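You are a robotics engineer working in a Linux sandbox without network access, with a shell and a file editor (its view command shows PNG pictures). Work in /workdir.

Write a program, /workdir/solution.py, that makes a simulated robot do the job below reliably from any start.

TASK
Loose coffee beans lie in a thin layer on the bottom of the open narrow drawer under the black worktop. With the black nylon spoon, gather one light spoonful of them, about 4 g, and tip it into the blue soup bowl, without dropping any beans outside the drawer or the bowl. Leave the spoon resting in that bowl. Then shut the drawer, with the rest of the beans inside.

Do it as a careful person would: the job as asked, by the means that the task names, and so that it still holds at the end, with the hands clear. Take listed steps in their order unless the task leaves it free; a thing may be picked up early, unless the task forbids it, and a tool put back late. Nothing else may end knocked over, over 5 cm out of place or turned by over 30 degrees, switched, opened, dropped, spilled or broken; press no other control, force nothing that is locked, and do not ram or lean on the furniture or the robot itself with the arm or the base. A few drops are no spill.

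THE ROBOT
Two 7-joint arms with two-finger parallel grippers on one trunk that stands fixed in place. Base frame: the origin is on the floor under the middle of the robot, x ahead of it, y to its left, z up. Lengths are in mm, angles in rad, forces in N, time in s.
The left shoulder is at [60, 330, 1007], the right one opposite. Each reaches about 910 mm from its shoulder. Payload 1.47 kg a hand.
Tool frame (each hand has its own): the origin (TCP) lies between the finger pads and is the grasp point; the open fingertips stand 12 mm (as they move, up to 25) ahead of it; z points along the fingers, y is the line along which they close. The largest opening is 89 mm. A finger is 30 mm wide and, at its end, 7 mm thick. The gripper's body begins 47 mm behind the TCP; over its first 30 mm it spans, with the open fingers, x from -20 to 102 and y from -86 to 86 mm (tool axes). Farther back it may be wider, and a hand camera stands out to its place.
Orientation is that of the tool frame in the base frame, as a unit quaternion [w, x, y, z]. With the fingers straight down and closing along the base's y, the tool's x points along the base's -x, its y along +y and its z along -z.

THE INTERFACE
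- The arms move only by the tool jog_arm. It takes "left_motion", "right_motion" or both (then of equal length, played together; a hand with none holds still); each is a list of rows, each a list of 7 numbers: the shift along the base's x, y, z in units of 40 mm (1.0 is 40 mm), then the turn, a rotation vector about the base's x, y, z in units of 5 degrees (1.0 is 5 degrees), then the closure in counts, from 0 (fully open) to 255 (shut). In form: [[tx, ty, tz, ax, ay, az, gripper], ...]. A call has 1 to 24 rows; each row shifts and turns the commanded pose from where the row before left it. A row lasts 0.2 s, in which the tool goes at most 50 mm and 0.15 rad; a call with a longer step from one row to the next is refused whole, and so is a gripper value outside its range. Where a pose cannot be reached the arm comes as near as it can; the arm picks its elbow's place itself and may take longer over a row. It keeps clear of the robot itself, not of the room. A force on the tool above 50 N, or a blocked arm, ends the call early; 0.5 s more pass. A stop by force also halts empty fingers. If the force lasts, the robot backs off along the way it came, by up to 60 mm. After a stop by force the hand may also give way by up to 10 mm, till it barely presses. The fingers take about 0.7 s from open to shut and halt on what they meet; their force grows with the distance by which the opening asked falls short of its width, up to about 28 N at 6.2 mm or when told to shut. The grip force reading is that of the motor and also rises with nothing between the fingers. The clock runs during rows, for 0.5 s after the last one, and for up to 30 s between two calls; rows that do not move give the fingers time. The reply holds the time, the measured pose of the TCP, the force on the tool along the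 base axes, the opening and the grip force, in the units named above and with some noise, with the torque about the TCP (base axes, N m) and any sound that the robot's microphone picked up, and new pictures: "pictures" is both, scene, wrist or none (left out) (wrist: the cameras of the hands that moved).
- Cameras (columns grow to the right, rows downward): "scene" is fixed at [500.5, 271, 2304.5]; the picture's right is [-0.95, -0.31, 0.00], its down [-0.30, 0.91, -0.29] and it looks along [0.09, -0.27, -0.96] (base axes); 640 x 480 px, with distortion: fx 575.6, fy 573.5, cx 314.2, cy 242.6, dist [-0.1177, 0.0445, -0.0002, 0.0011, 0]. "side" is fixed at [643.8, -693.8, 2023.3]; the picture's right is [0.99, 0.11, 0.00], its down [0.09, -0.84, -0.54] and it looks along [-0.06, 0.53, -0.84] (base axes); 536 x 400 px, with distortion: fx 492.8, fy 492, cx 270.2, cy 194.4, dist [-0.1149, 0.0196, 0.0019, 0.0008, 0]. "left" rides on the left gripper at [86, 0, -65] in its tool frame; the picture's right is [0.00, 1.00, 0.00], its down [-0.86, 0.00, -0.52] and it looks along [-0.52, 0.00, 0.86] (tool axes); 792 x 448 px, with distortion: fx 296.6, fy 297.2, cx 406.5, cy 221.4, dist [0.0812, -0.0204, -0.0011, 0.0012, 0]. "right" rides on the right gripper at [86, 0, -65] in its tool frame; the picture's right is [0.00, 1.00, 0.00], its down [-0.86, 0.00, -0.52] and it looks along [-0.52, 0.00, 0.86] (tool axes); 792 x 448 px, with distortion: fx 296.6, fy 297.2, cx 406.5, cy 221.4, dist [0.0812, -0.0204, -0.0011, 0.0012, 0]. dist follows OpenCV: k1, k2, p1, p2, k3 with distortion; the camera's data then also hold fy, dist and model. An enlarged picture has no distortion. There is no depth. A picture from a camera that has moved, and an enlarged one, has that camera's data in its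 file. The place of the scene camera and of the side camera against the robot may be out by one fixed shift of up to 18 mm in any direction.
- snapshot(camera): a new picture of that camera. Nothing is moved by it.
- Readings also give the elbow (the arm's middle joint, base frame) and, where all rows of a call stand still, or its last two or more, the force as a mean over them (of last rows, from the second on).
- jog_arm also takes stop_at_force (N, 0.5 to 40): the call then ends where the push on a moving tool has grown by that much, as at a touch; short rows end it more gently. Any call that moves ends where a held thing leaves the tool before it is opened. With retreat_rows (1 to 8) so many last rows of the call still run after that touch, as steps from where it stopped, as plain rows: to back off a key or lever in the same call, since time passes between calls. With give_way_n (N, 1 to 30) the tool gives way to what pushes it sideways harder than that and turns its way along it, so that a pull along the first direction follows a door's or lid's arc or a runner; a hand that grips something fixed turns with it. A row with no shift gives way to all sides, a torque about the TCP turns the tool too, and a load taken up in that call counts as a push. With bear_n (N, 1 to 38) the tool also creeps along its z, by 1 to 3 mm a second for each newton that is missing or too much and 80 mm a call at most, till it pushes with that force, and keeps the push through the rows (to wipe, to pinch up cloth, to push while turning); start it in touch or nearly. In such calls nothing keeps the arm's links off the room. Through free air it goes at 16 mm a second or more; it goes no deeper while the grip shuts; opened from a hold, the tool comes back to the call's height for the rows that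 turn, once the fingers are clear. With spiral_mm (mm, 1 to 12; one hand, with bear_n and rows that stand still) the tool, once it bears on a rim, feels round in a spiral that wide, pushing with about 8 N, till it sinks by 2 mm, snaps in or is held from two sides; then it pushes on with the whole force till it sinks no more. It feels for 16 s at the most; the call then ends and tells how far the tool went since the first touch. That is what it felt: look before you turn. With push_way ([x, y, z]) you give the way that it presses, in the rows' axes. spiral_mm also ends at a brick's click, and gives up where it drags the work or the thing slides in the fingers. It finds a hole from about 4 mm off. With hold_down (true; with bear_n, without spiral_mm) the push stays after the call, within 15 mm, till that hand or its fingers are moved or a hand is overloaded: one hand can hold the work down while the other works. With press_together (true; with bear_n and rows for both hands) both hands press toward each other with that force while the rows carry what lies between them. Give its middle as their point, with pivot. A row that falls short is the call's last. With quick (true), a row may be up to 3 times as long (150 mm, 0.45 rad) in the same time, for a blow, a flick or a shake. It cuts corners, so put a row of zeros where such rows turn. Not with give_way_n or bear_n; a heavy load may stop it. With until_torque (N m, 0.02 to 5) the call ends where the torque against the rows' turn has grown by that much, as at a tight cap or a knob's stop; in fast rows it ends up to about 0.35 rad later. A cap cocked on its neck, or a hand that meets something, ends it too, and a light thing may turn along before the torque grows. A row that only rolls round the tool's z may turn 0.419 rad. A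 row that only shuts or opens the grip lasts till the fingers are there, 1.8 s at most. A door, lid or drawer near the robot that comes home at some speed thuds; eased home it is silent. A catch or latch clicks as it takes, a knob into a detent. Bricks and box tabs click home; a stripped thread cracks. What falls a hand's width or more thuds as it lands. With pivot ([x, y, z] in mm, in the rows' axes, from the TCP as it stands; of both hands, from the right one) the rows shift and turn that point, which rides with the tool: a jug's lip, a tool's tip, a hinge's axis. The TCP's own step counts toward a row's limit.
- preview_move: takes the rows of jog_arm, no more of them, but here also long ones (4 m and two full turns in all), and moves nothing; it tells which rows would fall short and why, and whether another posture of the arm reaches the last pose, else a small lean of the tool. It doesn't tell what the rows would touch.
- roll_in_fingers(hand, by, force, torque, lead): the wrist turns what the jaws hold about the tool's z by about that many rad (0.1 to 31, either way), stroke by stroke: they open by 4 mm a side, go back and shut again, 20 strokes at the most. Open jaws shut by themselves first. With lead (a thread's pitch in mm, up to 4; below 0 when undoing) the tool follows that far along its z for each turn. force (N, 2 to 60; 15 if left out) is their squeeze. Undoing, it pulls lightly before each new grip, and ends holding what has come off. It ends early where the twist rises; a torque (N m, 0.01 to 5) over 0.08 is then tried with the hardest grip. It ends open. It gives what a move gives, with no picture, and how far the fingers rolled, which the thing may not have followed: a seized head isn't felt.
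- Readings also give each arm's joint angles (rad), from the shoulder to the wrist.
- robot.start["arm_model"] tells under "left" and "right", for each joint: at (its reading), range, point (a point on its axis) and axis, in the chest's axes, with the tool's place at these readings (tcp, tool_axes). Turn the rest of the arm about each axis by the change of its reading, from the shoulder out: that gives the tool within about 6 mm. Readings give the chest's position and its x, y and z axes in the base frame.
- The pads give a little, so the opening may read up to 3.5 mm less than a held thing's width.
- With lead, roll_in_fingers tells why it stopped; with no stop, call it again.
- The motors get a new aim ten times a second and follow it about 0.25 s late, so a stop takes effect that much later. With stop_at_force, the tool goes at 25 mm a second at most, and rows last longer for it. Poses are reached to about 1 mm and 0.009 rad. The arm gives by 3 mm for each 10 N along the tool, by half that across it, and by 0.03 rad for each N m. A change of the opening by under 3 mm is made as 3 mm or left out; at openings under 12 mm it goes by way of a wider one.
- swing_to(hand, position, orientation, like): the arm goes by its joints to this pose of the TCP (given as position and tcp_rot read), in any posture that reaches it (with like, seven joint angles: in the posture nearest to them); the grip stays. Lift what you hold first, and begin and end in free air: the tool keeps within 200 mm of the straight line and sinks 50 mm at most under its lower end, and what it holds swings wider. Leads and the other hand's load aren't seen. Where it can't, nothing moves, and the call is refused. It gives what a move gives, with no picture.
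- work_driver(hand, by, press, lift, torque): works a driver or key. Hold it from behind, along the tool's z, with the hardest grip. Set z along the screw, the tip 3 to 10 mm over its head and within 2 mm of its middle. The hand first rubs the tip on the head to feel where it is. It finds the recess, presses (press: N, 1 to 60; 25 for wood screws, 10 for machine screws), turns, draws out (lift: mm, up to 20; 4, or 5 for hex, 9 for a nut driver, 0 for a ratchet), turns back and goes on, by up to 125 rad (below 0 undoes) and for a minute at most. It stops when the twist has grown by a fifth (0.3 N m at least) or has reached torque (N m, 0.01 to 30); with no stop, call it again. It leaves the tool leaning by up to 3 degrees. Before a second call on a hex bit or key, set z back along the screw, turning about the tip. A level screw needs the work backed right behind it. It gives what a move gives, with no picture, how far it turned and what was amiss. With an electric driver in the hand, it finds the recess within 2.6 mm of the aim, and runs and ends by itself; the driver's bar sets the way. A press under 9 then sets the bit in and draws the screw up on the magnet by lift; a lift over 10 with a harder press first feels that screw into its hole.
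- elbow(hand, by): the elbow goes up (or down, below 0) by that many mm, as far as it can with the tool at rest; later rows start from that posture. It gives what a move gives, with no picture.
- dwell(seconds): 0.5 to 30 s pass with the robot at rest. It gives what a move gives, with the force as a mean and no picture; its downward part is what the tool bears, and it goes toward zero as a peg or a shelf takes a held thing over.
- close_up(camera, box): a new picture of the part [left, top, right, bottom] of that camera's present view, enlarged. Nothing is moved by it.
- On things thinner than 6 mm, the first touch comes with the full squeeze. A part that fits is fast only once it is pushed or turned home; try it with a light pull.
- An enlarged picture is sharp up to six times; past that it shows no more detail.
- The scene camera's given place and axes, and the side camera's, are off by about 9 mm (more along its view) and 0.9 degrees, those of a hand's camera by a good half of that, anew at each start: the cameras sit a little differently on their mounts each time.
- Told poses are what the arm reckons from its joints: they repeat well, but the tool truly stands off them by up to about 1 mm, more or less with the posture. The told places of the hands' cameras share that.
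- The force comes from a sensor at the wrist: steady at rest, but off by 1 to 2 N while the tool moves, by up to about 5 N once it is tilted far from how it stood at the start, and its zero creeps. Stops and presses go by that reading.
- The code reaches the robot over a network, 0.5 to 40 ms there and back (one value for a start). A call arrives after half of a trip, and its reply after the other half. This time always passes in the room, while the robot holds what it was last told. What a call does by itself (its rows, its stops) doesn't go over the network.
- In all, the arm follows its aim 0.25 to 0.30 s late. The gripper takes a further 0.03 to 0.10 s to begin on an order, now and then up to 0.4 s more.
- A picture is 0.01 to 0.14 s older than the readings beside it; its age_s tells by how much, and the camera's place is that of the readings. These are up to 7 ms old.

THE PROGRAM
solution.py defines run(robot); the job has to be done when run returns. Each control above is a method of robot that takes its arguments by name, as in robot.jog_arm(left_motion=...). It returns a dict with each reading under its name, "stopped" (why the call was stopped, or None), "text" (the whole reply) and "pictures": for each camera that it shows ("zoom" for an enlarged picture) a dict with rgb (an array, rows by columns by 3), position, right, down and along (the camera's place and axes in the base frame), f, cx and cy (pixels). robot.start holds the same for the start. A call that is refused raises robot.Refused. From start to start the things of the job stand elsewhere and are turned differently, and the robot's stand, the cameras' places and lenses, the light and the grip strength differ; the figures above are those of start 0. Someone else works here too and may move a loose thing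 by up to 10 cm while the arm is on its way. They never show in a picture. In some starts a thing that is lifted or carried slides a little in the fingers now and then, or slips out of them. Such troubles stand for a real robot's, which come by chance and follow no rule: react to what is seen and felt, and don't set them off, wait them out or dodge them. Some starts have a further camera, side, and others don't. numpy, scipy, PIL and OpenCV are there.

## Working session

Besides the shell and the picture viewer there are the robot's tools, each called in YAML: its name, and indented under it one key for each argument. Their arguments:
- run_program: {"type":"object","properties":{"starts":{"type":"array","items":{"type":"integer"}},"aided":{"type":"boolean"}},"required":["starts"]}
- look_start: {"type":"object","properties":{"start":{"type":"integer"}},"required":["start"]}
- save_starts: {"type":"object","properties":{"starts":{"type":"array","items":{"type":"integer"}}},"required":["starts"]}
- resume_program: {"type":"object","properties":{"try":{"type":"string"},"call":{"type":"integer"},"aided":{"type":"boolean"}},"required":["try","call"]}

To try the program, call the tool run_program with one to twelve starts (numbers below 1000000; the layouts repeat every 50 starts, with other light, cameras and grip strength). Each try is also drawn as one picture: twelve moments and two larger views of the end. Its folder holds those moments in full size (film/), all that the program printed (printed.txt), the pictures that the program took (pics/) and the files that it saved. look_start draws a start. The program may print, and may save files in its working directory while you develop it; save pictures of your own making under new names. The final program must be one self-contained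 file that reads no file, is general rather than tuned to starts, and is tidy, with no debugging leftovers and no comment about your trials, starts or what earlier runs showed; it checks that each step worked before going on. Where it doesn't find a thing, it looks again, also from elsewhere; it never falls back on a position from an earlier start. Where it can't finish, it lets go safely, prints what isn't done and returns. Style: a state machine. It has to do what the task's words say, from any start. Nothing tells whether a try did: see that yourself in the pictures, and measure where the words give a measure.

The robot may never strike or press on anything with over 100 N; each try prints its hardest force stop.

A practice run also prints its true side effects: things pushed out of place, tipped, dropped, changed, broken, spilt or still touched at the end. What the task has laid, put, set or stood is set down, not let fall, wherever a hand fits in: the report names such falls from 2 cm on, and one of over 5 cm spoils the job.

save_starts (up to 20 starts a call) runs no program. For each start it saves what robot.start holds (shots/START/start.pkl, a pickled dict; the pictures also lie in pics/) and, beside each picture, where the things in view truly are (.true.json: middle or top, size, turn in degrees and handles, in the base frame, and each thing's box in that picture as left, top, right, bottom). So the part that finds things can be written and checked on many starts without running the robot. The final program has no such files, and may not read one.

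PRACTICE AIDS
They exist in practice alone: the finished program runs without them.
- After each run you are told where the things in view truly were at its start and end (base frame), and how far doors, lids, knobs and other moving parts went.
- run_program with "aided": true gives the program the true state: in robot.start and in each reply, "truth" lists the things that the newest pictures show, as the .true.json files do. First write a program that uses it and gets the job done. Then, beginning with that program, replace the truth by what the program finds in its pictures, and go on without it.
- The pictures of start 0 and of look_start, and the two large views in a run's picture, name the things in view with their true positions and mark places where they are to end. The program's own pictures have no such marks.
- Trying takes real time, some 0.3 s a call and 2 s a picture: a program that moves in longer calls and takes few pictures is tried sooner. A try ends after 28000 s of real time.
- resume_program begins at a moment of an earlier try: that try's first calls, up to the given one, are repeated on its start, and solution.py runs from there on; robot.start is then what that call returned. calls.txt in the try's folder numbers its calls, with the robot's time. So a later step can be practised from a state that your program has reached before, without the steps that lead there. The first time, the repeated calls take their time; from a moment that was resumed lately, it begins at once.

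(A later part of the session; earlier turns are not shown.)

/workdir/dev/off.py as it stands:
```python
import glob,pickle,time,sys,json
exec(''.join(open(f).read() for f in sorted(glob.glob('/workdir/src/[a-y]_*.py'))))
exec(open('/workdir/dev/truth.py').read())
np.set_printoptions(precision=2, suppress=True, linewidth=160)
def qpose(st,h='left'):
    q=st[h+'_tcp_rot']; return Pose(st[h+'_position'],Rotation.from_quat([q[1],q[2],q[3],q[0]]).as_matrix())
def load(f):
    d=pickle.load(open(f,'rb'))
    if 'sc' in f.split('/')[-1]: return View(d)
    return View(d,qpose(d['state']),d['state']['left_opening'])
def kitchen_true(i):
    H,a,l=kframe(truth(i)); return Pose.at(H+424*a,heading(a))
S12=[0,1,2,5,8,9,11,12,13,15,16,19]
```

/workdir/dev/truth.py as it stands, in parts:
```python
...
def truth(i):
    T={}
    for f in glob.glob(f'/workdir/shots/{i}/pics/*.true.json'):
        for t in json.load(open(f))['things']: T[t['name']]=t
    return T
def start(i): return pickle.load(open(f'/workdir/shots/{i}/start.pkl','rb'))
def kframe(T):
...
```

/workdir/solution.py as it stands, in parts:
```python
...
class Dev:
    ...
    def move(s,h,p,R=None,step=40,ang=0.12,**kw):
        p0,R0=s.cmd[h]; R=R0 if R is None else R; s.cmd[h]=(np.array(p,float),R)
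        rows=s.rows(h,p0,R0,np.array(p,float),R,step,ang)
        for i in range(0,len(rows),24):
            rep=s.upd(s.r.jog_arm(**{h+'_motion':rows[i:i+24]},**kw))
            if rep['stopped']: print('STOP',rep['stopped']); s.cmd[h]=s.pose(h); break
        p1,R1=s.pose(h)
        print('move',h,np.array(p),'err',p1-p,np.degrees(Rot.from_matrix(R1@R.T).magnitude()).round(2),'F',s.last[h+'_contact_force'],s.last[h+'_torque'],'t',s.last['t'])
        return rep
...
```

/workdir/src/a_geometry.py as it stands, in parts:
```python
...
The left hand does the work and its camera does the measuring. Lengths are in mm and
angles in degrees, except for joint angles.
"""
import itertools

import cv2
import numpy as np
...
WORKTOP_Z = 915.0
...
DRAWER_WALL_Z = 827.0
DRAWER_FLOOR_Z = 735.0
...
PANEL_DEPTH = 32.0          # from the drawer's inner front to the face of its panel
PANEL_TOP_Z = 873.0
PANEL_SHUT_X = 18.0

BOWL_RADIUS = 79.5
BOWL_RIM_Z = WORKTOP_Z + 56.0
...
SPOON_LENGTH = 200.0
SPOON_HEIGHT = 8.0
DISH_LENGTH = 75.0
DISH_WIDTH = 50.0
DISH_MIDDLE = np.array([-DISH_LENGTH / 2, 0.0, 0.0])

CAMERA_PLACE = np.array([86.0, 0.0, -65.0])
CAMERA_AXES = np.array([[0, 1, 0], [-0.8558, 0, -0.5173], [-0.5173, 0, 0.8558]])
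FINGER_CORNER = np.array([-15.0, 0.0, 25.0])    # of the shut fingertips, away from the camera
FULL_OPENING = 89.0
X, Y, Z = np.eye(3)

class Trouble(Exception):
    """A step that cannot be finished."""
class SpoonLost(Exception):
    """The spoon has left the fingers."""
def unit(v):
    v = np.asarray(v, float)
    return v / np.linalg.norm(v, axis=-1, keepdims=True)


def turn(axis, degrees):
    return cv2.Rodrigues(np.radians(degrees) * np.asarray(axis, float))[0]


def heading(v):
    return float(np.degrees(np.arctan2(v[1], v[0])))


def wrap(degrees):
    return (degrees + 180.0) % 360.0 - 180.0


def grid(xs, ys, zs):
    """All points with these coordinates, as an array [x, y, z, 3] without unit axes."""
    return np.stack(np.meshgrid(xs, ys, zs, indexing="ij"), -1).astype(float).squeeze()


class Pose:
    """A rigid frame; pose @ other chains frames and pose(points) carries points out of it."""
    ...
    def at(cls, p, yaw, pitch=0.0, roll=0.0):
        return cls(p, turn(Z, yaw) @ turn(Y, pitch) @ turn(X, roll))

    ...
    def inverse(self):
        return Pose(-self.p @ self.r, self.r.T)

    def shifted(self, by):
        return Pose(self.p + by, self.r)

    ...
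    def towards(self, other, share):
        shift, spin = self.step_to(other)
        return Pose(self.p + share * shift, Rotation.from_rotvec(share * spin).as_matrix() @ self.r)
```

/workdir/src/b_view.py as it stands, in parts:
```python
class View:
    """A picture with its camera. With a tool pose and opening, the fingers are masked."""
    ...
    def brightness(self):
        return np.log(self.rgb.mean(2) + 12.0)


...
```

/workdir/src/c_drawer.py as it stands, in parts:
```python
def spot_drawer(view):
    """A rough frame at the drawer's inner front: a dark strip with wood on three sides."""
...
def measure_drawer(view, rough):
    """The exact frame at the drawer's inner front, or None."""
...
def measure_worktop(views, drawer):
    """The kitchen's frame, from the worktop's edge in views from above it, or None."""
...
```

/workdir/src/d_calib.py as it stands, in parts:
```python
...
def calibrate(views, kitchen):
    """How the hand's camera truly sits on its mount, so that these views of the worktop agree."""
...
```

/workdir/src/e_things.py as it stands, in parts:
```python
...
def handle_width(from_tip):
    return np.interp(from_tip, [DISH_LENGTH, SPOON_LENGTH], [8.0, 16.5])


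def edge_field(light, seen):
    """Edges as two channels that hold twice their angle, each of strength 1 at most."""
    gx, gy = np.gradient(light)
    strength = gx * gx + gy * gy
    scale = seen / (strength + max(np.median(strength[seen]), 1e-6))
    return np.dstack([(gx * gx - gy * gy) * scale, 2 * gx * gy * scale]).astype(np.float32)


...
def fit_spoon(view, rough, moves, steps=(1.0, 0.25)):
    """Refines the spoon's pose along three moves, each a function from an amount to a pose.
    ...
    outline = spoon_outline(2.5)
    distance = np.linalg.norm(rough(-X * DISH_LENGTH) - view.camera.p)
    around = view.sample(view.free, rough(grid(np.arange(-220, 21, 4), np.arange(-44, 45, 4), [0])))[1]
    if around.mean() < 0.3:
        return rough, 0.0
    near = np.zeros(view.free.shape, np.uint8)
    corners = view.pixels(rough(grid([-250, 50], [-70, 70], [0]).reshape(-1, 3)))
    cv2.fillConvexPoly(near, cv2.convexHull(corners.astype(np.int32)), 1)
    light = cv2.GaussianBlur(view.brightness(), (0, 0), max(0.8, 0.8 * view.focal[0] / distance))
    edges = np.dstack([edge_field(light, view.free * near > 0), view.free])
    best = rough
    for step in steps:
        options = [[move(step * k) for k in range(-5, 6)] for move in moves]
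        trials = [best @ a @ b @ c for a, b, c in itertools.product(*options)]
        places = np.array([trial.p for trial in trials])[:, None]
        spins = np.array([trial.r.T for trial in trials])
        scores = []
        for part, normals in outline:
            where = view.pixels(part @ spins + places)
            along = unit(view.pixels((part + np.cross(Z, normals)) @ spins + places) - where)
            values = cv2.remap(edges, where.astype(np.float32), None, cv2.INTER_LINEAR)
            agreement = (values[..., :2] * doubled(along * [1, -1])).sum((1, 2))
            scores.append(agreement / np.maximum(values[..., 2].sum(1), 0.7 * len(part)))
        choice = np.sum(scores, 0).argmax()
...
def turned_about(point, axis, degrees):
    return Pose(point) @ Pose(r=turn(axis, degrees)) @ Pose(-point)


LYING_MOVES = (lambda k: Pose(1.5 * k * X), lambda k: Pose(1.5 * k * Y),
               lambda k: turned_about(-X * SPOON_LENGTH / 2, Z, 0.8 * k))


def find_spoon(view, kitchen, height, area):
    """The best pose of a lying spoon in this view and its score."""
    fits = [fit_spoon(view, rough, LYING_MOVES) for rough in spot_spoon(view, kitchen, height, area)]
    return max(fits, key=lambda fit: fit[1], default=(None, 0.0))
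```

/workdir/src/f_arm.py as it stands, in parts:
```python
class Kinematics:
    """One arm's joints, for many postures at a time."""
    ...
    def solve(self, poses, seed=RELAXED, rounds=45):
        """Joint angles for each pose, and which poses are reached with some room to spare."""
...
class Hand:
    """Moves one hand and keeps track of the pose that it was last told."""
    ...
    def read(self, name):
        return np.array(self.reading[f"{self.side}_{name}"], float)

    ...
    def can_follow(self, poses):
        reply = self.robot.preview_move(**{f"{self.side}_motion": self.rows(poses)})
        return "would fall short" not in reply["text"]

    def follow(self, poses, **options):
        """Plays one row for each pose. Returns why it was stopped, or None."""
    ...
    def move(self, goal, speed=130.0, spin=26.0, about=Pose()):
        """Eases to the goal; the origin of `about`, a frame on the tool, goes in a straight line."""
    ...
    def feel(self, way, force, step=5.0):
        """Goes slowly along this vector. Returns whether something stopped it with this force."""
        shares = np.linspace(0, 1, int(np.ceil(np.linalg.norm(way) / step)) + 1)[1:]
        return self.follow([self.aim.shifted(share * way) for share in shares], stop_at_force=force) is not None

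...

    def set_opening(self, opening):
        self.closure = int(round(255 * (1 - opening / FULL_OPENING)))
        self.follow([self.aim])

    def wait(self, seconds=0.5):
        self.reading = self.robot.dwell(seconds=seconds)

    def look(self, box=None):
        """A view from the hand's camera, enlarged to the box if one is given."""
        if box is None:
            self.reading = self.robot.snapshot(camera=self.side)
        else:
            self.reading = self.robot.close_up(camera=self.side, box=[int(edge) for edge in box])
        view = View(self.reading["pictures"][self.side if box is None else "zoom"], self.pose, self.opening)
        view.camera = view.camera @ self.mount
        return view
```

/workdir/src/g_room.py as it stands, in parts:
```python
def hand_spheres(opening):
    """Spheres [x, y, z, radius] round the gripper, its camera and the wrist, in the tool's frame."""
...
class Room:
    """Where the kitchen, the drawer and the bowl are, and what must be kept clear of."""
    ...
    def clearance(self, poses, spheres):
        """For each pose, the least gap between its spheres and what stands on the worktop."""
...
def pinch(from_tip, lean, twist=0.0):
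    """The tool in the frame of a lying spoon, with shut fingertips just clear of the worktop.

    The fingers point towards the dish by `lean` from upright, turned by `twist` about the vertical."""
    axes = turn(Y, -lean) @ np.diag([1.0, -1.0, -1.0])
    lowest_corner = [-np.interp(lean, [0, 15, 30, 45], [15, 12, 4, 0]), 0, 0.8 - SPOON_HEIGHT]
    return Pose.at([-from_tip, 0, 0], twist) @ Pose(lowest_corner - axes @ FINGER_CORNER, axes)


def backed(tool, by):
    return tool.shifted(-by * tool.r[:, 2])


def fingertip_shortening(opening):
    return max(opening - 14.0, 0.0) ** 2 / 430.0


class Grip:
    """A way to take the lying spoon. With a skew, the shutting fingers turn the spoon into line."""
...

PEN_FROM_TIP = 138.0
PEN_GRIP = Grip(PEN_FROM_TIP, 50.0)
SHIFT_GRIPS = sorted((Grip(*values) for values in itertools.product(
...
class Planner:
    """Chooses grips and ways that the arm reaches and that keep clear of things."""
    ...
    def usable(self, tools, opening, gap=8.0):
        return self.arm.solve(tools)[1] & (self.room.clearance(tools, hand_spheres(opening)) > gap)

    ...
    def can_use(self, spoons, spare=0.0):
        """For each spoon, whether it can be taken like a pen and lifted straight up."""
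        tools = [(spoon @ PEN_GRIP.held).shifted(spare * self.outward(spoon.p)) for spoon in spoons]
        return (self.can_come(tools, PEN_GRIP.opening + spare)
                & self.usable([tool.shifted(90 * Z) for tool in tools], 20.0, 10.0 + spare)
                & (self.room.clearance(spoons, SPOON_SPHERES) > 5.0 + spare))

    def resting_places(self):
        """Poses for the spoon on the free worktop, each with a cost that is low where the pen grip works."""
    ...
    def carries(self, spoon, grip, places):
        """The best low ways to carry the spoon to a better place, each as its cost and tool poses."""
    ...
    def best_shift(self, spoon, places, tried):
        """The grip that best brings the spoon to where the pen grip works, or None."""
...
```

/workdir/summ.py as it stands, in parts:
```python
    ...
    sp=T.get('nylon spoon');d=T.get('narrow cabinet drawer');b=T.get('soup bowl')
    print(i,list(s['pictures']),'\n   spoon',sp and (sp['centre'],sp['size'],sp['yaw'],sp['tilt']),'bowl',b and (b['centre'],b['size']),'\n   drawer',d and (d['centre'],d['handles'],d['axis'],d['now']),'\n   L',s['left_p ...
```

View /tmp/m.png

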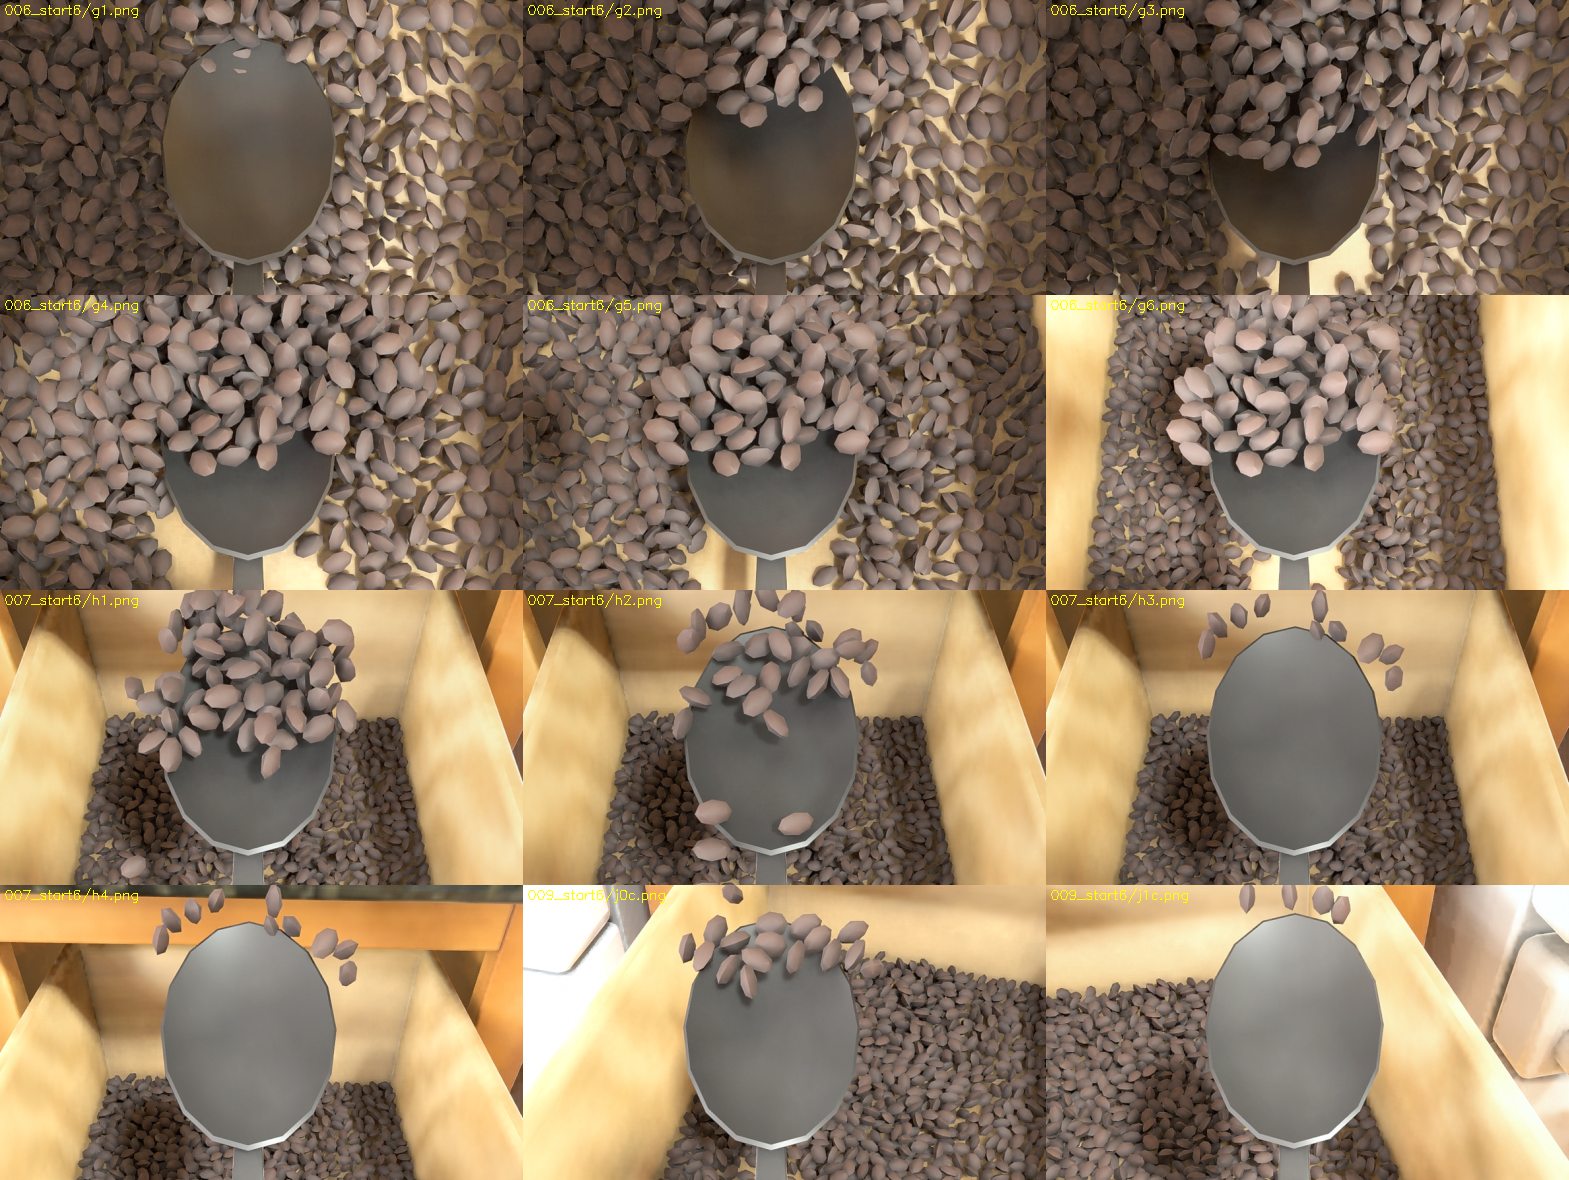

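```bash
cd /workdir; python3 - <<'E'
s=open('src/e_things.py').read()
s=s.replace('''    light = cv2.GaussianBlur(view.brightness(), (0, 0), max(0.8, 0.8 * view.focal[0] / distance))
    edges = np.dstack([edge_field(light, view.free * near > 0), view.free])
    best = rough
    for step in steps:
''','''    best = rough
    for step in steps:
        blur = max(0.8, max(0.5, 0.7 * step) * view.focal[0] / distance)
        light = cv2.GaussianBlur(view.brightness(), (0, 0), blur)
        edges = np.dstack([edge_field(light, view.free * near > 0), view.free])
''')
s=s.replace('''

def find_spoon(''','''
HELD_MOVES = (lambda k: Pose(1.5 * k * X), lambda k: turned_about(-X * PEN_FROM_TIP, Y, 0.8 * k),
              lambda k: turned_about(-X * PEN_FROM_TIP, Z, 0.5 * k))


def find_spoon(''').replace('''0.8 * k))

HELD''','''0.8 * k))
HELD''')
open('src/e_things.py','w').write(s)
s=open('src/g_room.py').read()
s=s.replace("PEN_FROM_TIP = 138.0\n","")
open('src/g_room.py','w').write(s)
s=open('src/a_geometry.py').read()
s=s.replace("DISH_MIDDLE = np.array([-DISH_LENGTH / 2, 0.0, 0.0])\n","DISH_MIDDLE = np.array([-DISH_LENGTH / 2, 0.0, 0.0])\nPEN_FROM_TIP = 138.0        # where the fingers hold the handle for scooping\n")
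open('src/a_geometry.py','w').write(s)
E
cat > src/j_job.py <<'E'
class Job:
    """The state machine. Each state is a method that returns the next state, or None at the end."""

    MOST_VISITS = 14
    WORKTOP_AREA = ((0, 520), (-140, 800))
    CARRY_Z = WORKTOP_Z + 95.0

    def __init__(self, robot):
        self.robot = robot
        self.hand = Hand(robot, "left")
        self.arm = Kinematics(robot.start, "left")
        self.room = self.planner = None
        self.drawer_view = None
        self.views = []         # the newest views of the worktop
        self.spoon = None       # its pose where it was last seen lying
        self.held = None        # the tool's pose in the frame of the spoon, while that is held
        self.tried = []         # grips that did not work

    def run(self):
        state, visits = self.park, Counter()
        while state is not None:
            visits[state.__name__] += 1
            try:
                if visits[state.__name__] > self.MOST_VISITS:
                    raise Trouble(f"no success after many tries to {state.__name__.replace('_', ' ')}")
                state = state()
            except SpoonLost:
                state = self.recover
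            except (Trouble, self.robot.Refused) as reason:
                state = self.give_up(reason)

    # ---- moving and looking

    def go(self, goal, **options):
        stopped = self.hand.move(goal, **options)
        if stopped:
            raise Trouble(stopped)

    def travel(self, goal):
        """Swings the empty hand to a pose in free air, by way of a high one if things are in between."""
        def clear(a, b):
            poses = self.arm.poses(np.linspace(a, b, 20))
            gaps = self.room.clearance(poses, hand_spheres(FULL_OPENING))
            heights = [pose.p[2] for pose in poses]
            return gaps.min() >= min(gaps[0], gaps[-1], 45) - 5 and min(heights) >= min(heights[0], heights[-1]) - 15

        joints, reached = self.arm.solve([goal])
        if not reached[0]:
            raise Trouble("a pose is out of reach")
        if not clear(self.hand.read("joint angles"), joints[0]):
            outward = self.planner.outward((goal.p + self.hand.aim.p) / 2)
            high = Pose.at(self.arm.shoulder + 500 * outward + 220 * Z, heading(outward)) @ pinch(0, 30)
            self.swing(high, self.arm.solve([high])[0][0])
        self.swing(goal, joints[0])

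    def swing(self, goal, joints):
        """A long swing is made in parts, so that it keeps to the way that was checked."""
        start = self.hand.read("joint angles")
        postures = np.linspace(start, joints, int(np.abs(joints - start).max() / 1.3) + 2)[1:]
        for pose, posture in zip(self.arm.poses(postures)[:-1] + [goal], postures):
            stopped = self.hand.swing(pose, posture)
            if stopped:
                raise Trouble(stopped)

    def look_at(self, target, height=320.0, twist=0.0):
        """A view of the target from as nearly above it as the arm can get."""
        outward = self.planner.outward(target)
        distance = (target - self.arm.shoulder) @ outward
        tools = []
        for most in range(730, 440, -40):
            camera = target - max(distance - most, 0) * outward + height * Z
            along = unit(target - camera)
            right = unit(np.cross(along, turn(Z, twist) @ outward))
            axes = np.column_stack([right, np.cross(along, right), along]) @ CAMERA_AXES
            tools.append(Pose(camera - axes @ CAMERA_PLACE, axes))
        fine = self.planner.usable(tools, FULL_OPENING, 40.0)
        if not fine.any():
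            raise Trouble("no place to look from")
        self.travel(tools[fine.argmax()])
        self.hand.wait()
        return self.hand.look()

    def fixed_views(self):
        return [View(self.robot.snapshot(camera=name)["pictures"][name])
                for name in ("scene", "side") if name in self.robot.start["pictures"]]

    def worktop(self, x, y):
        return self.room.kitchen([x, y, WORKTOP_Z])

    def bowl_moved(self, view):
        """Updates the bowl's place if the view shows it, and tells whether it has changed."""
        before, bowl = self.room.bowl, find_bowl(view, self.room.kitchen)
        if bowl is not None:
            self.room.bowl = bowl
        return bowl is not None and (before is None or np.linalg.norm(bowl - before) > 8)

    # ---- finding things

    def park(self):
        """Takes the right hand out of the way."""
        other = Hand(self.robot, "right")
        shoulder = Kinematics(self.robot.start, "right").shoulder
        stopped = other.move(Pose(shoulder + [220, -210, 260], turn(Z, -60) @ other.aim.r), speed=160)
        if stopped and other.pose.p[1] > shoulder[1]:
            raise Trouble(stopped)
        return self.find_drawer

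    def find_drawer(self):
        def guesses():
            yield from sorted((spot_drawer(view) for view in self.fixed_views()), key=lambda guess: -guess[1])
            for y in (-100, 150):
                yield spot_drawer(self.look_at(np.array([430.0, y, DRAWER_WALL_Z]), 520.0, 50.0))

        for rough, score in guesses():
            self.room = Room(rough @ Pose(USUAL_OPENING * X), -USUAL_OPENING)
            self.planner = Planner(self.arm, self.room)
            if score < 0.55:
                continue
            target = rough([150, 0, DRAWER_WALL_Z])
            self.drawer_view = self.look_at(target, 350.0, wrap(rough.yaw - heading(self.planner.outward(target))))
            drawer = measure_drawer(self.drawer_view, spot_drawer(self.drawer_view)[0] @ Pose(15 * X))
            if drawer is not None:
                self.room.kitchen = drawer @ Pose(USUAL_OPENING * X)
                return self.survey
        raise Trouble("the open drawer was not found")

    def survey(self):
        """Looks over the worktop, which also shows how the camera sits on the hand."""
        self.views = [self.look_at(self.worktop(x, y), height, twist) for x, y, height, twist in
                      ((130, 80, 320, -20), (110, 320, 280, 45), (210, 400, 340, 0))]
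        self.hand.mount = calibrate(self.views, self.room.kitchen)
        for view in self.views + [self.drawer_view]:
            view.camera = view.camera @ self.hand.mount
        drawer = measure_drawer(self.drawer_view, self.room.kitchen @ Pose(self.room.drawer_x * X))
        kitchen = drawer and (measure_worktop(self.views, drawer)
                              or measure_worktop([self.look_at(self.worktop(20, 400))], drawer))
        if kitchen is None:
            raise Trouble("the drawer and the worktop's edge could not be measured")
        self.room.kitchen, self.room.drawer_x = kitchen, kitchen.inverse()(drawer.p)[0]
        return self.find_bowl

    def find_bowl(self):
        def views():
            yield from self.views
            for view in self.fixed_views():
                guess = find_bowl(view, self.room.kitchen)
                if guess is not None:
                    yield self.look_at(guess, 280.0)
            for y in (0, 200, 400):
                yield self.look_at(self.worktop(130, y))

        if any(self.bowl_moved(view) for view in views()):
            return self.find_spoon
        raise Trouble("the blue bowl was not found")

    def find_spoon(self):
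        def search(view):
            return find_spoon(view, self.room.kitchen, WORKTOP_Z + SPOON_HEIGHT, self.WORKTOP_AREA)

        def guesses():
            yield from sorted((search(view) for view in self.views), key=lambda guess: -guess[1])[:1]
            yield from ((spoon, min(score, 0.5)) for spoon, score in map(search, self.fixed_views()))
            for x, y in ((210, 400), (60, 250), (60, 600), (330, 450), (180, 720), (200, 0)):
                yield search(self.look_at(self.worktop(x, y)))

        for spoon, score in guesses():
            for twist in (0, 40):
                if 0.3 < score < 0.62:
                    spoon, score = search(self.look_at(spoon(-X * SPOON_LENGTH / 2), 290.0, twist))
            if score >= 0.62:
                self.spoon, self.views = spoon, []
                return self.take_spoon if self.planner.can_use([spoon])[0] else self.shift_spoon
        raise Trouble("the spoon was not found on the worktop")

    def look_again(self):
        """Takes a new view of where the spoon should lie."""
        self.hand.set_opening(FULL_OPENING)
        self.views = [self.look_at(self.spoon(-X * SPOON_LENGTH / 2), 300.0)]
        self.bowl_moved(self.views[0])
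        return self.find_spoon

    # ---- picking up the spoon

    def pick(self, grip):
        """Comes down on the handle, checking on the way that nothing has moved, and shuts."""
        hand = self.hand
        self.travel(self.planner.approach(self.spoon @ grip.before))
        for near in (False, True):
            view = hand.look()
            spoon, score = fit_spoon(view, self.spoon, LYING_MOVES)
            if self.bowl_moved(view) or score < 0.4:
                return self.back_off(grip) if near else False
            self.spoon = spoon
            tool = spoon @ grip.before
            hand.order_opening(grip.opening)
            self.go(tool.shifted(7 * Z) if near else backed(tool, Planner.NEAR), speed=50 if near else 110)

        shortening = -fingertip_shortening(grip.opening) * tool.r[2, 2]
        touch_z = tool.p[2] - FINGERTIP_GAP - shortening
        for _ in range(2):
            if hand.aim.p[2] > touch_z + 2.5:
                hand.feel((touch_z - 3.5 - hand.aim.p[2]) * Z, 3.5, 1.0)
        if hand.aim.p[2] < touch_z + 3.5:
            hand.follow([hand.aim.shifted((max(touch_z - 1.5 - hand.aim.p[2], 0) + shortening + FINGERTIP_GAP) * Z)])
            hand.shut_gently()
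            if abs(hand.opening - handle_width(grip.from_tip)) < 5:
                self.held = grip.held
                self.spoon = hand.aim @ grip.held.inverse()
                return True
        self.tried.append(grip)
        return self.back_off(grip)

    def back_off(self, grip):
        self.held = None
        self.hand.set_opening(grip.opening)
        approach = self.planner.approach(self.spoon @ grip.before)
        self.hand.move(backed(self.hand.aim, 20.0).shifted(12 * Z), speed=60)
        self.hand.move(Pose(approach.p, self.hand.aim.r))
        return False

    def carry(self, spoon, speed=110.0, spin=24.0):
        """Moves the held spoon to this pose."""
        self.check_hold(self.hand.move(spoon @ self.held, speed, spin, about=self.held.inverse()))

    def check_hold(self, stopped=None):
        if self.hand.opening < 4:
            raise SpoonLost()
        if stopped:
            raise Trouble(stopped)

    @property
    def carried(self):
        return self.hand.aim @ self.held.inverse()

    def shift_spoon(self):
        """Lays the spoon where it can be taken like a pen."""
        places = self.planner.resting_places()
        grip = self.planner.best_shift(self.spoon, places, self.tried)
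        if grip is None:
            raise Trouble("the spoon lies out of reach")
        if self.pick(grip):
            self.carry(self.spoon.shifted(Planner.LIFT * Z), speed=25)
            ways = (way for _, way in self.planner.carries(self.spoon, grip, places))
            way = next(filter(self.hand.can_follow, ways), None)
            if way is None:
                self.tried.append(grip)
            else:
                self.check_hold(self.hand.move(way[-1], about=grip.held.inverse() @ Pose(-X * SPOON_LENGTH / 2)))
            self.carry(self.carried.shifted((0.5 - Planner.LIFT) * Z), speed=15)
            self.spoon = self.carried
            self.back_off(Grip(grip.from_tip, grip.lean, grip.reverse))
        return self.look_again

    def take_spoon(self):
        if not self.pick(PEN_GRIP):
            return self.look_again
        self.carry(self.spoon.shifted(Planner.LIFT * Z), speed=25)
        self.look_at_dish()
        self.carry(self.carried.shifted((self.CARRY_Z - self.carried.p[2]) * Z), speed=70)
        return self.go_to_drawer

    def look_at_dish(self):
        """An enlarged view of the held spoon's dish; it also shows how the spoon now sits in the fingers."""
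        picture = self.robot.start["pictures"]["left"]
        half = 0.62 * picture["f"]
        view = self.hand.look([picture["cx"] - half, 0, picture["cx"] + half, picture["cy"] + 0.1 * picture["f"]])
        self.check_hold()
        spoon, score = fit_spoon(view, view.tool @ self.held.inverse(), HELD_MOVES)
        if score < 0.5:
            spoon, score = fit_spoon(view, view.tool @ self.held.inverse(), HELD_MOVES, (3.0, 1.0, 0.25))
        if score > 0.3:
            self.held = spoon.inverse() @ view.tool
        return view

    # ---- the beans

    def in_kitchen(self, x, y, z, pitch=0.0, roll=0.0):
        return self.room.kitchen @ Pose.at([x, y, z], 0, pitch, roll)

    def go_to_drawer(self):
        """Takes the spoon along the worktop and then out over the drawer."""
        corner = self.room.kitchen([50, 70, self.CARRY_Z])
        self.carry(Pose.at(corner, heading(self.planner.outward(corner))) @ Pose(X * SPOON_LENGTH / 2))
        self.carry(self.in_kitchen(-70, 0, self.CARRY_Z))
        self.carry(self.in_kitchen(-120, 0, 850, 10))
        return self.scoop

    def scoop_once(self, lane, stroke, pitch, start=-150.0):
        self.carry(self.in_kitchen(start - 10, lane, DRAWER_FLOOR_Z + 30, pitch))
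        self.look_at_dish()
        end = start + 30 + stroke
        keys = np.array([[start - 10, 30, pitch], [start, 15, pitch], [start + 30, -1, pitch], [end, -1, pitch],
                         [end + 16, 3, 14], [end + 20, 30, 8], [end + 20, 70, 0]])
        rows = np.cumsum([0, 3, 6, stroke / 6, 8, 7, 6])
        steps = np.linspace(0, rows[-1], int(rows[-1]) + 1)[1:]
        path = np.transpose([np.interp(steps, rows, column) for column in keys.T])
        tools = [self.in_kitchen(x, lane, DRAWER_FLOOR_Z + z, tilt) @ self.held for x, z, tilt in path]
        split = int(rows[3])
        self.check_hold(self.hand.follow(tools[:split]))
        self.check_hold(self.hand.follow(tools[split:]))

    def scoop(self):
        self.scoop_once(0.0, 40.0, 28.0)
        return self.go_to_bowl

    def at_bowl(self, beyond, z, pitch=0.0, roll=0.0):
        """The spoon pointing away from the shoulder, its tip so far beyond the bowl's middle."""
        outward = self.planner.outward(self.room.bowl)
        return Pose.at(self.room.bowl * [1, 1, 0] + beyond * outward + z * Z, heading(outward), pitch, roll)

    def go_to_bowl(self):
        self.carry(self.in_kitchen(-60, 0, self.CARRY_Z), 45, 10)
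        self.bowl_moved(self.hand.look())
        for _ in range(3):
            self.carry(self.at_bowl(5, self.CARRY_Z - 10), 45, 10)
            if not self.bowl_moved(self.hand.look()):
                return self.tip
        raise Trouble("the bowl does not stay in place")

    def tip(self):
        self.look_at_dish()
        lowered = self.at_bowl(5, BOWL_RIM_Z - 6, 16)
        self.carry(lowered, 35, 10)
        for roll in (65, -65):
            tipped = self.at_bowl(5, BOWL_RIM_Z - 6, 16, roll)
            if self.hand.can_follow([lowered.towards(tipped, share) @ self.held for share in np.linspace(0.2, 1, 5)]):
                break
        self.carry(tipped, 70, 22)
        self.look_at_dish()
        self.carry(lowered)
        return self.lay_spoon

    def lay_spoon(self):
        self.look_at_dish()
        rim = self.at_bowl(2 - BOWL_RADIUS, BOWL_RIM_Z + 9)
        for pitch in (22, 19, 16, 13):
            laid = rim @ Pose(r=turn(Y, pitch)) @ Pose(130 * X)
            if self.hand.can_follow([laid.shifted(12 * Z) @ self.held, laid @ self.held]):
                break
        self.carry(laid.shifted(12 * Z), 50)
        self.carry(laid, 12)
        self.spoon, self.held = laid, None
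        self.hand.set_opening(38.0)
        self.go(backed(self.hand.aim, 40.0).shifted(-10 * rim.r[:, 0]), speed=50)
        self.go(self.hand.aim.shifted(50 * Z - 70 * rim.r[:, 0]))
        view = self.hand.look()
        print("laid", fit_spoon(view, laid, HELD_MOVES, (3.0, 1.0, 0.25))[1])
        return self.shut_drawer

    # ---- the drawer

    def pushing(self, x, azimuth):
        """The tool with its shut fingertips at this x, beside the knob; it levels out towards the worktop."""
        lean = np.interp(x, [-300, -60], [30, 74])
        axes = turn(Z, azimuth) @ pinch(0, lean).r
        tips = grid([-15, 15], [-7, 7], [25]).reshape(-1, 3) @ axes.T
        return self.room.kitchen @ Pose([x, 65, 815] - tips[tips[:, 0].argmax()], axes)

    def shut_drawer(self):
        hand, azimuth = self.hand, -22.0
        face = self.room.drawer_x - PANEL_DEPTH
        before = self.pushing(face - 25, azimuth)
        self.travel(before.shifted(260 * Z))
        hand.order_opening(0.0)
        self.go(before)
        xs = np.arange(face - 20, PANEL_SHUT_X - 10, 4.5)
        print("push", hand.follow([self.pushing(x, azimuth) for x in xs], stop_at_force=38), hand.read("contact_force"))
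        inward = self.room.kitchen.r[:, 0]
        for force in (8, 12):
            print("home", hand.feel(22 * inward, force, 1.2), (hand.pose.p - self.pushing(PANEL_SHUT_X, azimuth).p) @ inward, hand.read("contact_force"))
        self.go(hand.aim.shifted(-120 * inward))
        return None

    def recover(self):
        print("LOST", self.room.kitchen.inverse()(self.carried.p), self.hand.reading["stopped"])
        self.hand.look()
        self.spoon, self.held = self.carried, None
        self.spoon = Pose.at(self.spoon.p * [1, 1, 0] + (WORKTOP_Z + SPOON_HEIGHT) * Z, self.spoon.yaw)
        self.hand.move(self.hand.aim.shifted(max(1080 - self.hand.aim.p[2], 0) * Z - 60 * self.planner.outward(self.hand.aim.p)))
        return self.look_again

    def give_up(self, reason):
        print("Not done:", reason)
        return None


def run(robot):
    Job(robot).run()
E
python3 - <<'E'
s=open('src/f_arm.py').read()
s=s.replace('''    def set_opening(self, opening):
        self.closure = int(round(255 * (1 - opening / FULL_OPENING)))
        self.follow([self.aim])
''','''    def order_opening(self, opening):
        """The fingers go to this opening during the next move."""
        self.closure = int(round(255 * (1 - opening / FULL_OPENING)))

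    def set_opening(self, opening):
        self.order_opening(opening)
        self.follow([self.aim])

    def shut_gently(self):
        closures = [*range(self.closure, 255, 18)[1:], 255, 255]
        self.reading = self.robot.jog_arm(**{f"{self.side}_motion": [[0] * 6 + [closure] for closure in closures]})
        self.closure = 255
''')
open('src/f_arm.py','w').write(s)
s=open('src/a_geometry.py').read()
s=s.replace("import itertools\n","import itertools\nfrom collections import Counter\n")
s=s.replace("PANEL_TOP_Z = 873.0\n","USUAL_OPENING = 370.0        # of the drawer's inner front from the edge, where the search for the edge begins\n")
s=s.replace("FULL_OPENING = 89.0\n","FINGERTIP_GAP = 0.6\nFULL_OPENING = 89.0\n")
open('src/a_geometry.py','w').write(s)
s=open('src/g_room.py').read(); s=s.replace("0.8 - SPOON_HEIGHT","FINGERTIP_GAP - SPOON_HEIGHT"); open('src/g_room.py','w').write(s)
s=open('src/c_drawer.py').read(); s=s.replace("368","USUAL_OPENING"); open('src/c_drawer.py','w').write(s)
E
cat > dev/tail.py <<'E'


# ================= development only =================
import pickle, time, traceback
np.set_printoptions(precision=1, suppress=True, linewidth=170)
LOG = []
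DEV = dict(n=0, job=None, tag='')
def log(*a):
    LOG.append(' '.join(str(x) for x in a)); open('log.txt', 'a').write(LOG[-1] + '\n')
def _layout(start):
    key = np.array(start['left_position'])
    return int(np.argmin([np.linalg.norm(key - k) for k in LAYOUT_KEYS]))
def _wrap(cls, name, after):
    f = getattr(cls, name) if cls else globals()[name]
    def g(*a, **k):
        r = f(*a, **k); after(r, *a, **k); return r
    g.__name__ = name
    if cls: setattr(cls, name, g)
    else: globals()[name] = g
def _save(view, hand, box=None):
    DEV['n'] += 1; j = DEV['job']; name = '%02d_%s' % (DEV['n'], DEV['tag'])
    pp = lambda p: None if p is None else (p.p, p.r)
    cv2.imwrite(name + '.png', view.rgb[..., ::-1].astype(np.uint8))
    pickle.dump(dict(camera=pp(view.camera), focal=view.focal, middle=view.middle, dist=view.dist, tool=pp(view.tool), opening=hand.opening,
                     held=pp(j.held), spoon=pp(j.spoon), kitchen=pp(j.room and j.room.kitchen), bowl=j.room and j.room.bowl, truth=hand.reading.get('truth')), open(name + '.pkl', 'wb'))
    log('  pic', name)
def _state(name):
    f = getattr(Job, name)
    def g(self, *a):
        DEV['tag'] = name; log('STATE', name, 't=%.0f' % self.hand.reading['t'], 'wall=%.0f' % (time.time() - DEV['t0'])); return f(self, *a)
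    g.__name__ = name; setattr(Job, name, g)
def _followed(r, hand, poses, **k):
    t = hand.reading.get('text', '')
    extra = [l for l in t.split('\n') if 'sound' in l or 'heard' in l]
    if r or extra: log('  follow:', r, extra, 'err', hand.pose.p - poses[-1].p, 'F', hand.read('contact_force'), 'open', hand.opening)
def _dish(view, job, *a, **k):
    e = PEN_GRIP.held @ job.held.inverse()
    log('  in hand: slide %.1f tip z %.1f y %.1f' % (e.p[0], e.p[2], e.p[1]), 'open', job.hand.opening)
_wrap(Hand, 'look', _save)
_wrap(Hand, 'follow', _followed)
_wrap(Hand, 'can_follow', lambda r, *a: r or log('  preview short'))
_wrap(Hand, 'shut_gently', lambda r, h: log('  shut', h.opening, h.read('contact_force'), 'corner z %.1f' % h.pose(FINGER_CORNER)[2]))
_wrap(Job, 'look_at_dish', _dish)
_wrap(Planner, 'best_shift', lambda g, *a: log('  shift', g and (g.from_tip, g.lean, g.reverse, g.skew)))
_wrap(None, 'fit_spoon', lambda r, v, rough, moves, *a, **k: log('  fit %.2f' % r[1], r[0].p, '%.1f' % r[0].yaw) if r[1] > 0.45 or moves is not LYING_MOVES or DEV['tag'] != 'find_spoon' else None)
_wrap(None, 'find_bowl', lambda r, *a: log('  bowl', r))
_wrap(None, 'calibrate', lambda r, *a: log('  mount', r.p, np.degrees(Rotation.from_matrix(r.r).as_rotvec()).round(2).tolist()))
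#EXPERIMENT
for _n in STATES:
    if hasattr(Job, _n): _state(_n)
def run(robot):
    DEV['t0'] = time.time(); DEV['job'] = job = Job(robot); DEV['layout'] = _layout(robot.start)
    try: job.run()
    except Exception: print(traceback.format_exc()[-900:])
    print(' '.join(l.split()[1] for l in LOG if l.startswith('STATE'))[40:], 't=%.0f wall=%.0f' % (job.hand.reading['t'], time.time() - DEV['t0']))
E
cat > dev/build.py <<'E'
import sys,glob,pickle
src=''.join(open(f).read() for f in sorted(glob.glob('/workdir/src/[a-z]_*.py')))
if len(sys.argv)>1:
    keys=[pickle.load(open(f'/workdir/shots/{i}/start.pkl','rb'))['left_position'] for i in range(20)]
    tail=open('/workdir/dev/tail.py').read()
    exp=open(sys.argv[1]).read() if sys.argv[1]!='-' else ''
    src+=f'\nLAYOUT_KEYS={keys}\nSTATES="park find_drawer survey find_bowl find_spoon look_again shift_spoon take_spoon go_to_drawer scoop judge_load trim pour_back go_to_bowl tip lay_spoon check_spoon shut_drawer check_drawer finish recover regrip give_up fetch_from_drawer fetch_from_bowl".split()\n'+tail.replace('#EXPERIMENT',exp)
open('/workdir/solution.py','w').write(src); compile(src,'s','exec'); print(len(src.splitlines()),'lines')
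E
cat > dev/x1.py <<'E'
def _scoop(self):
    stroke, pitch = {0:(40,28),4:(30,28),6:(50,28),12:(30,20),13:(40,20),19:(50,20)}.get(DEV['layout'],(40,28))
    self.scoop_once(0.0, stroke, pitch, -140.)
    self.look_at_dish()
    self.carry(self.in_kitchen(-50, 0, 900), 45, 10); self.look_at_dish()
    self.carry(self.in_kitchen(-40, 0, 1040), 45, 10); self.look_at_dish()
    return self.go_to_bowl
Job.scoop=_scoop
E
python3 dev/build.py dev/x1.py
cat > dev/t7.py <<'E'
exec(open('dev/off.py').read())
class R: pass
def boxgap(P,r,lo,hi):
    d=np.maximum(np.maximum(np.array(lo)-P,P-np.array(hi)),0); return (np.linalg.norm(d,axis=-1)-r).min()
for i in range(20):
    r=R(); r.start=start(i); j=Job(r); K=kitchen_true(i); j.room=Room(K,-370); j.planner=Planner(j.arm,j.room); T=truth(i); j.room.bowl=np.array(T['soup bowl']['centre'])*[1,1,0]+[0,0,971]; j.held=PEN_GRIP.held
    rim=j.at_bowl(2-BOWL_RADIUS,BOWL_RIM_Z+9)
    c=K([50,70,1010])
    sp=[Pose.at(c,heading(j.planner.outward(c)))@Pose(100*X),j.in_kitchen(-40,0,1040),j.in_kitchen(-150,0,735,28),j.in_kitchen(-60,0,805),j.at_bowl(5,1000),j.at_bowl(5,965,16,65),j.at_bowl(5,965,16,-65)]+[(rim@Pose(r=turn(Y,p))@Pose(130*X)).shifted(12*Z) for p in(22,16)]
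    push=[j.pushing(-427,-22).shifted(260*Z)]+[j.pushing(x,-22) for x in(-427,-300,-180,-60,18)]
    q,ok=j.arm.solve([s@j.held for s in sp]+push)
    S=hand_spheres(0); g=min((np.linalg.norm((p(S[:-1,:3])-[60,-330,0])[:,:2],axis=1)-S[:-1,3]-65).min() for p in push)
    print(i,ok.astype(int),round(g),q[-5],q[-1])
S=hand_spheres(13)
for x,z,p in((-150,765,20),(-140,750,20),(-110,734,20),(-64,738,14),(-60,765,8),(-60,805,0),(-120,850,10)):
    P=K.inverse()((j.in_kitchen(x,0,z,p)@j.held)(S[:,:3])); print((x,z,p),'panel',round(boxgap(P,S[:,3],[-402,-150,720],[-385,150,873])),'slab',round(boxgap(P,S[:,3],[0,-500,877],[600,900,915])))
P=K.inverse()(j.pushing(18,-22)(S[:,:3])); print('slab',boxgap(P,S[:,3],[0,-500,877],[600,900,915]),'dw',boxgap(P,S[:,3],[-25,150,0],[600,900,877]),P[10])
E
python3 dev/t7.py
```

```text
1214 lines
0 [1 1 1 1 1 1 1 1 1 1 0 1 1 1 1] 102 [-0.36 -0.62  1.84  2.42  0.25  0.39  1.08] [ 0.82  1.08  0.01  1.72  0.65 -1.01 -0.22]
1 [1 1 1 1 0 1 1 1 1 1 0 0 0 1 1] 141 [-0.17 -0.43  1.64  2.6  -0.19  0.31  1.37] [ 0.77  1.03  0.01  1.85  0.51 -1.06 -0.14]
2 [1 1 1 1 1 1 1 1 1 1 0 1 1 1 1] 100 [-0.38 -0.63  1.85  2.42  0.27  0.38  1.05] [ 0.83  1.09  0.01  1.68  0.64 -0.99 -0.23]
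3 [1 1 1 1 1 1 1 1 1 1 0 0 0 1 1] 150 [-0.07 -0.37  1.53  2.64 -0.35  0.32  1.48] [ 0.76  1.01  0.01  1.89  0.47 -1.08 -0.12]
4 [1 1 1 1 1 1 1 1 1 1 0 1 1 1 1] 163 [-0.65 -0.41  1.9   2.53  0.03  0.1   0.83] [ 0.75  1.28 -0.02  1.25  0.36 -0.7  -0.19]
5 [0 1 0 1 0 1 1 1 1 1 0 0 0 0 0] 195 [ 1.15 -0.05  0.18  2.58 -0.72  0.83  2.25] [ 0.36  0.88  0.01  2.47  0.71 -1.45  0.14]
6 [1 1 1 1 1 1 1 1 1 1 0 0 0 1 1] 170 [ 0.83 -0.08  0.59  2.64 -0.95  0.53  1.94] [ 0.71  0.98  0.01  1.98  0.44 -1.13 -0.09]
7 [1 1 1 1 1 1 1 1 1 1 0 0 0 1 1] 107 [-0.16 -0.52  1.75  2.52  0.03  0.35  1.25] [ 0.89  1.04  0.02  1.82  0.58 -1.06 -0.18]
8 [1 1 1 1 1 1 1 1 1 0 0 0 0 1 1] 279 [ 0.69 -0.53  0.58  2.96 -0.51  0.15  1.26] [ 0.5   0.99  0.03  1.97  0.04 -1.11 -0.04]
9 [1 1 1 1 1 1 1 1 1 1 0 1 1 1 1] 115 [-0.24 -0.46  1.75  2.56 -0.06  0.24  1.15] [ 0.88  1.11  0.01  1.64  0.47 -0.94 -0.19]
10 [1 1 1 1 1 1 1 1 1 1 0 1 1 1 1] 86 [-0.28 -0.57  1.85  2.46  0.19  0.32  1.04] [ 0.93  1.12  0.01  1.62  0.59 -0.95 -0.24]
11 [1 1 1 1 1 1 1 1 1 1 0 0 0 1 1] 153 [-0.02 -0.34  1.49  2.65 -0.42  0.32  1.53] [ 0.76  1.01  0.01  1.9   0.46 -1.08 -0.12]
12 [1 1 1 1 1 1 1 1 1 1 0 0 0 1 1] 90 [-0.19 -0.6   1.8   2.45  0.19  0.4   1.17] [ 0.92  1.04  0.03  1.81  0.64 -1.07 -0.2 ]
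13 [0 1 1 1 0 1 1 1 1 1 0 0 0 0 0] 187 [ 1.17 -0.04  0.18  2.57 -0.74  0.81  2.23] [ 0.41  0.88  0.01  2.43  0.7  -1.42  0.1 ]
14 [1 1 1 1 1 1 1 1 1 1 0 0 0 1 1] 152 [ 0.08 -0.31  1.41  2.67 -0.53  0.3   1.56] [ 0.82  1.02  0.02  1.86  0.41 -1.06 -0.12]
15 [1 1 1 1 1 1 1 1 1 1 1 1 1 1 1] 11 [-0.41 -1.09  1.82  2.05  0.85  0.72  0.75] [ 0.97  1.2   0.07  1.4   0.9  -0.95 -0.48]
16 [1 1 1 1 1 1 1 1 1 1 0 1 0 1 1] 103 [-0.25 -0.59  1.79  2.47  0.16  0.41  1.21] [ 0.84  1.03  0.02  1.85  0.64 -1.08 -0.18]
17 [1 1 1 1 1 1 1 1 1 1 0 0 0 1 1] 143 [-0.07 -0.38  1.56  2.64 -0.31  0.29  1.42] [ 0.8   1.03  0.01  1.83  0.45 -1.05 -0.13]
18 [0 1 0 1 0 0 0 0 0 1 0 0 0 0 0] 191 [ 1.16 -0.05  0.18  2.58 -0.73  0.82  2.24] [ 0.38  0.88  0.01  2.45  0.7  -1.44  0.12]
19 [1 1 1 1 1 1 1 1 1 1 0 0 1 1 1] 91 [-0.22 -0.58  1.81  2.46  0.17  0.38  1.15] [ 0.91  1.06  0.02  1.76  0.62 -1.03 -0.21]
(-150, 765, 20) panel 25 slab 210
(-140, 750, 20) panel 27 slab 199
(-110, 734, 20) panel 38 slab 169
(-64, 738, 14) panel 48 slab 141
(-60, 765, 8) panel 38 slab 154
(-60, 805, 0) panel 28 slab 175
(-120, 850, 10) panel 68 slab 225
slab 18.92985770113944 dw 18.352847677596273 [-52.93  86.11 909.99]
```

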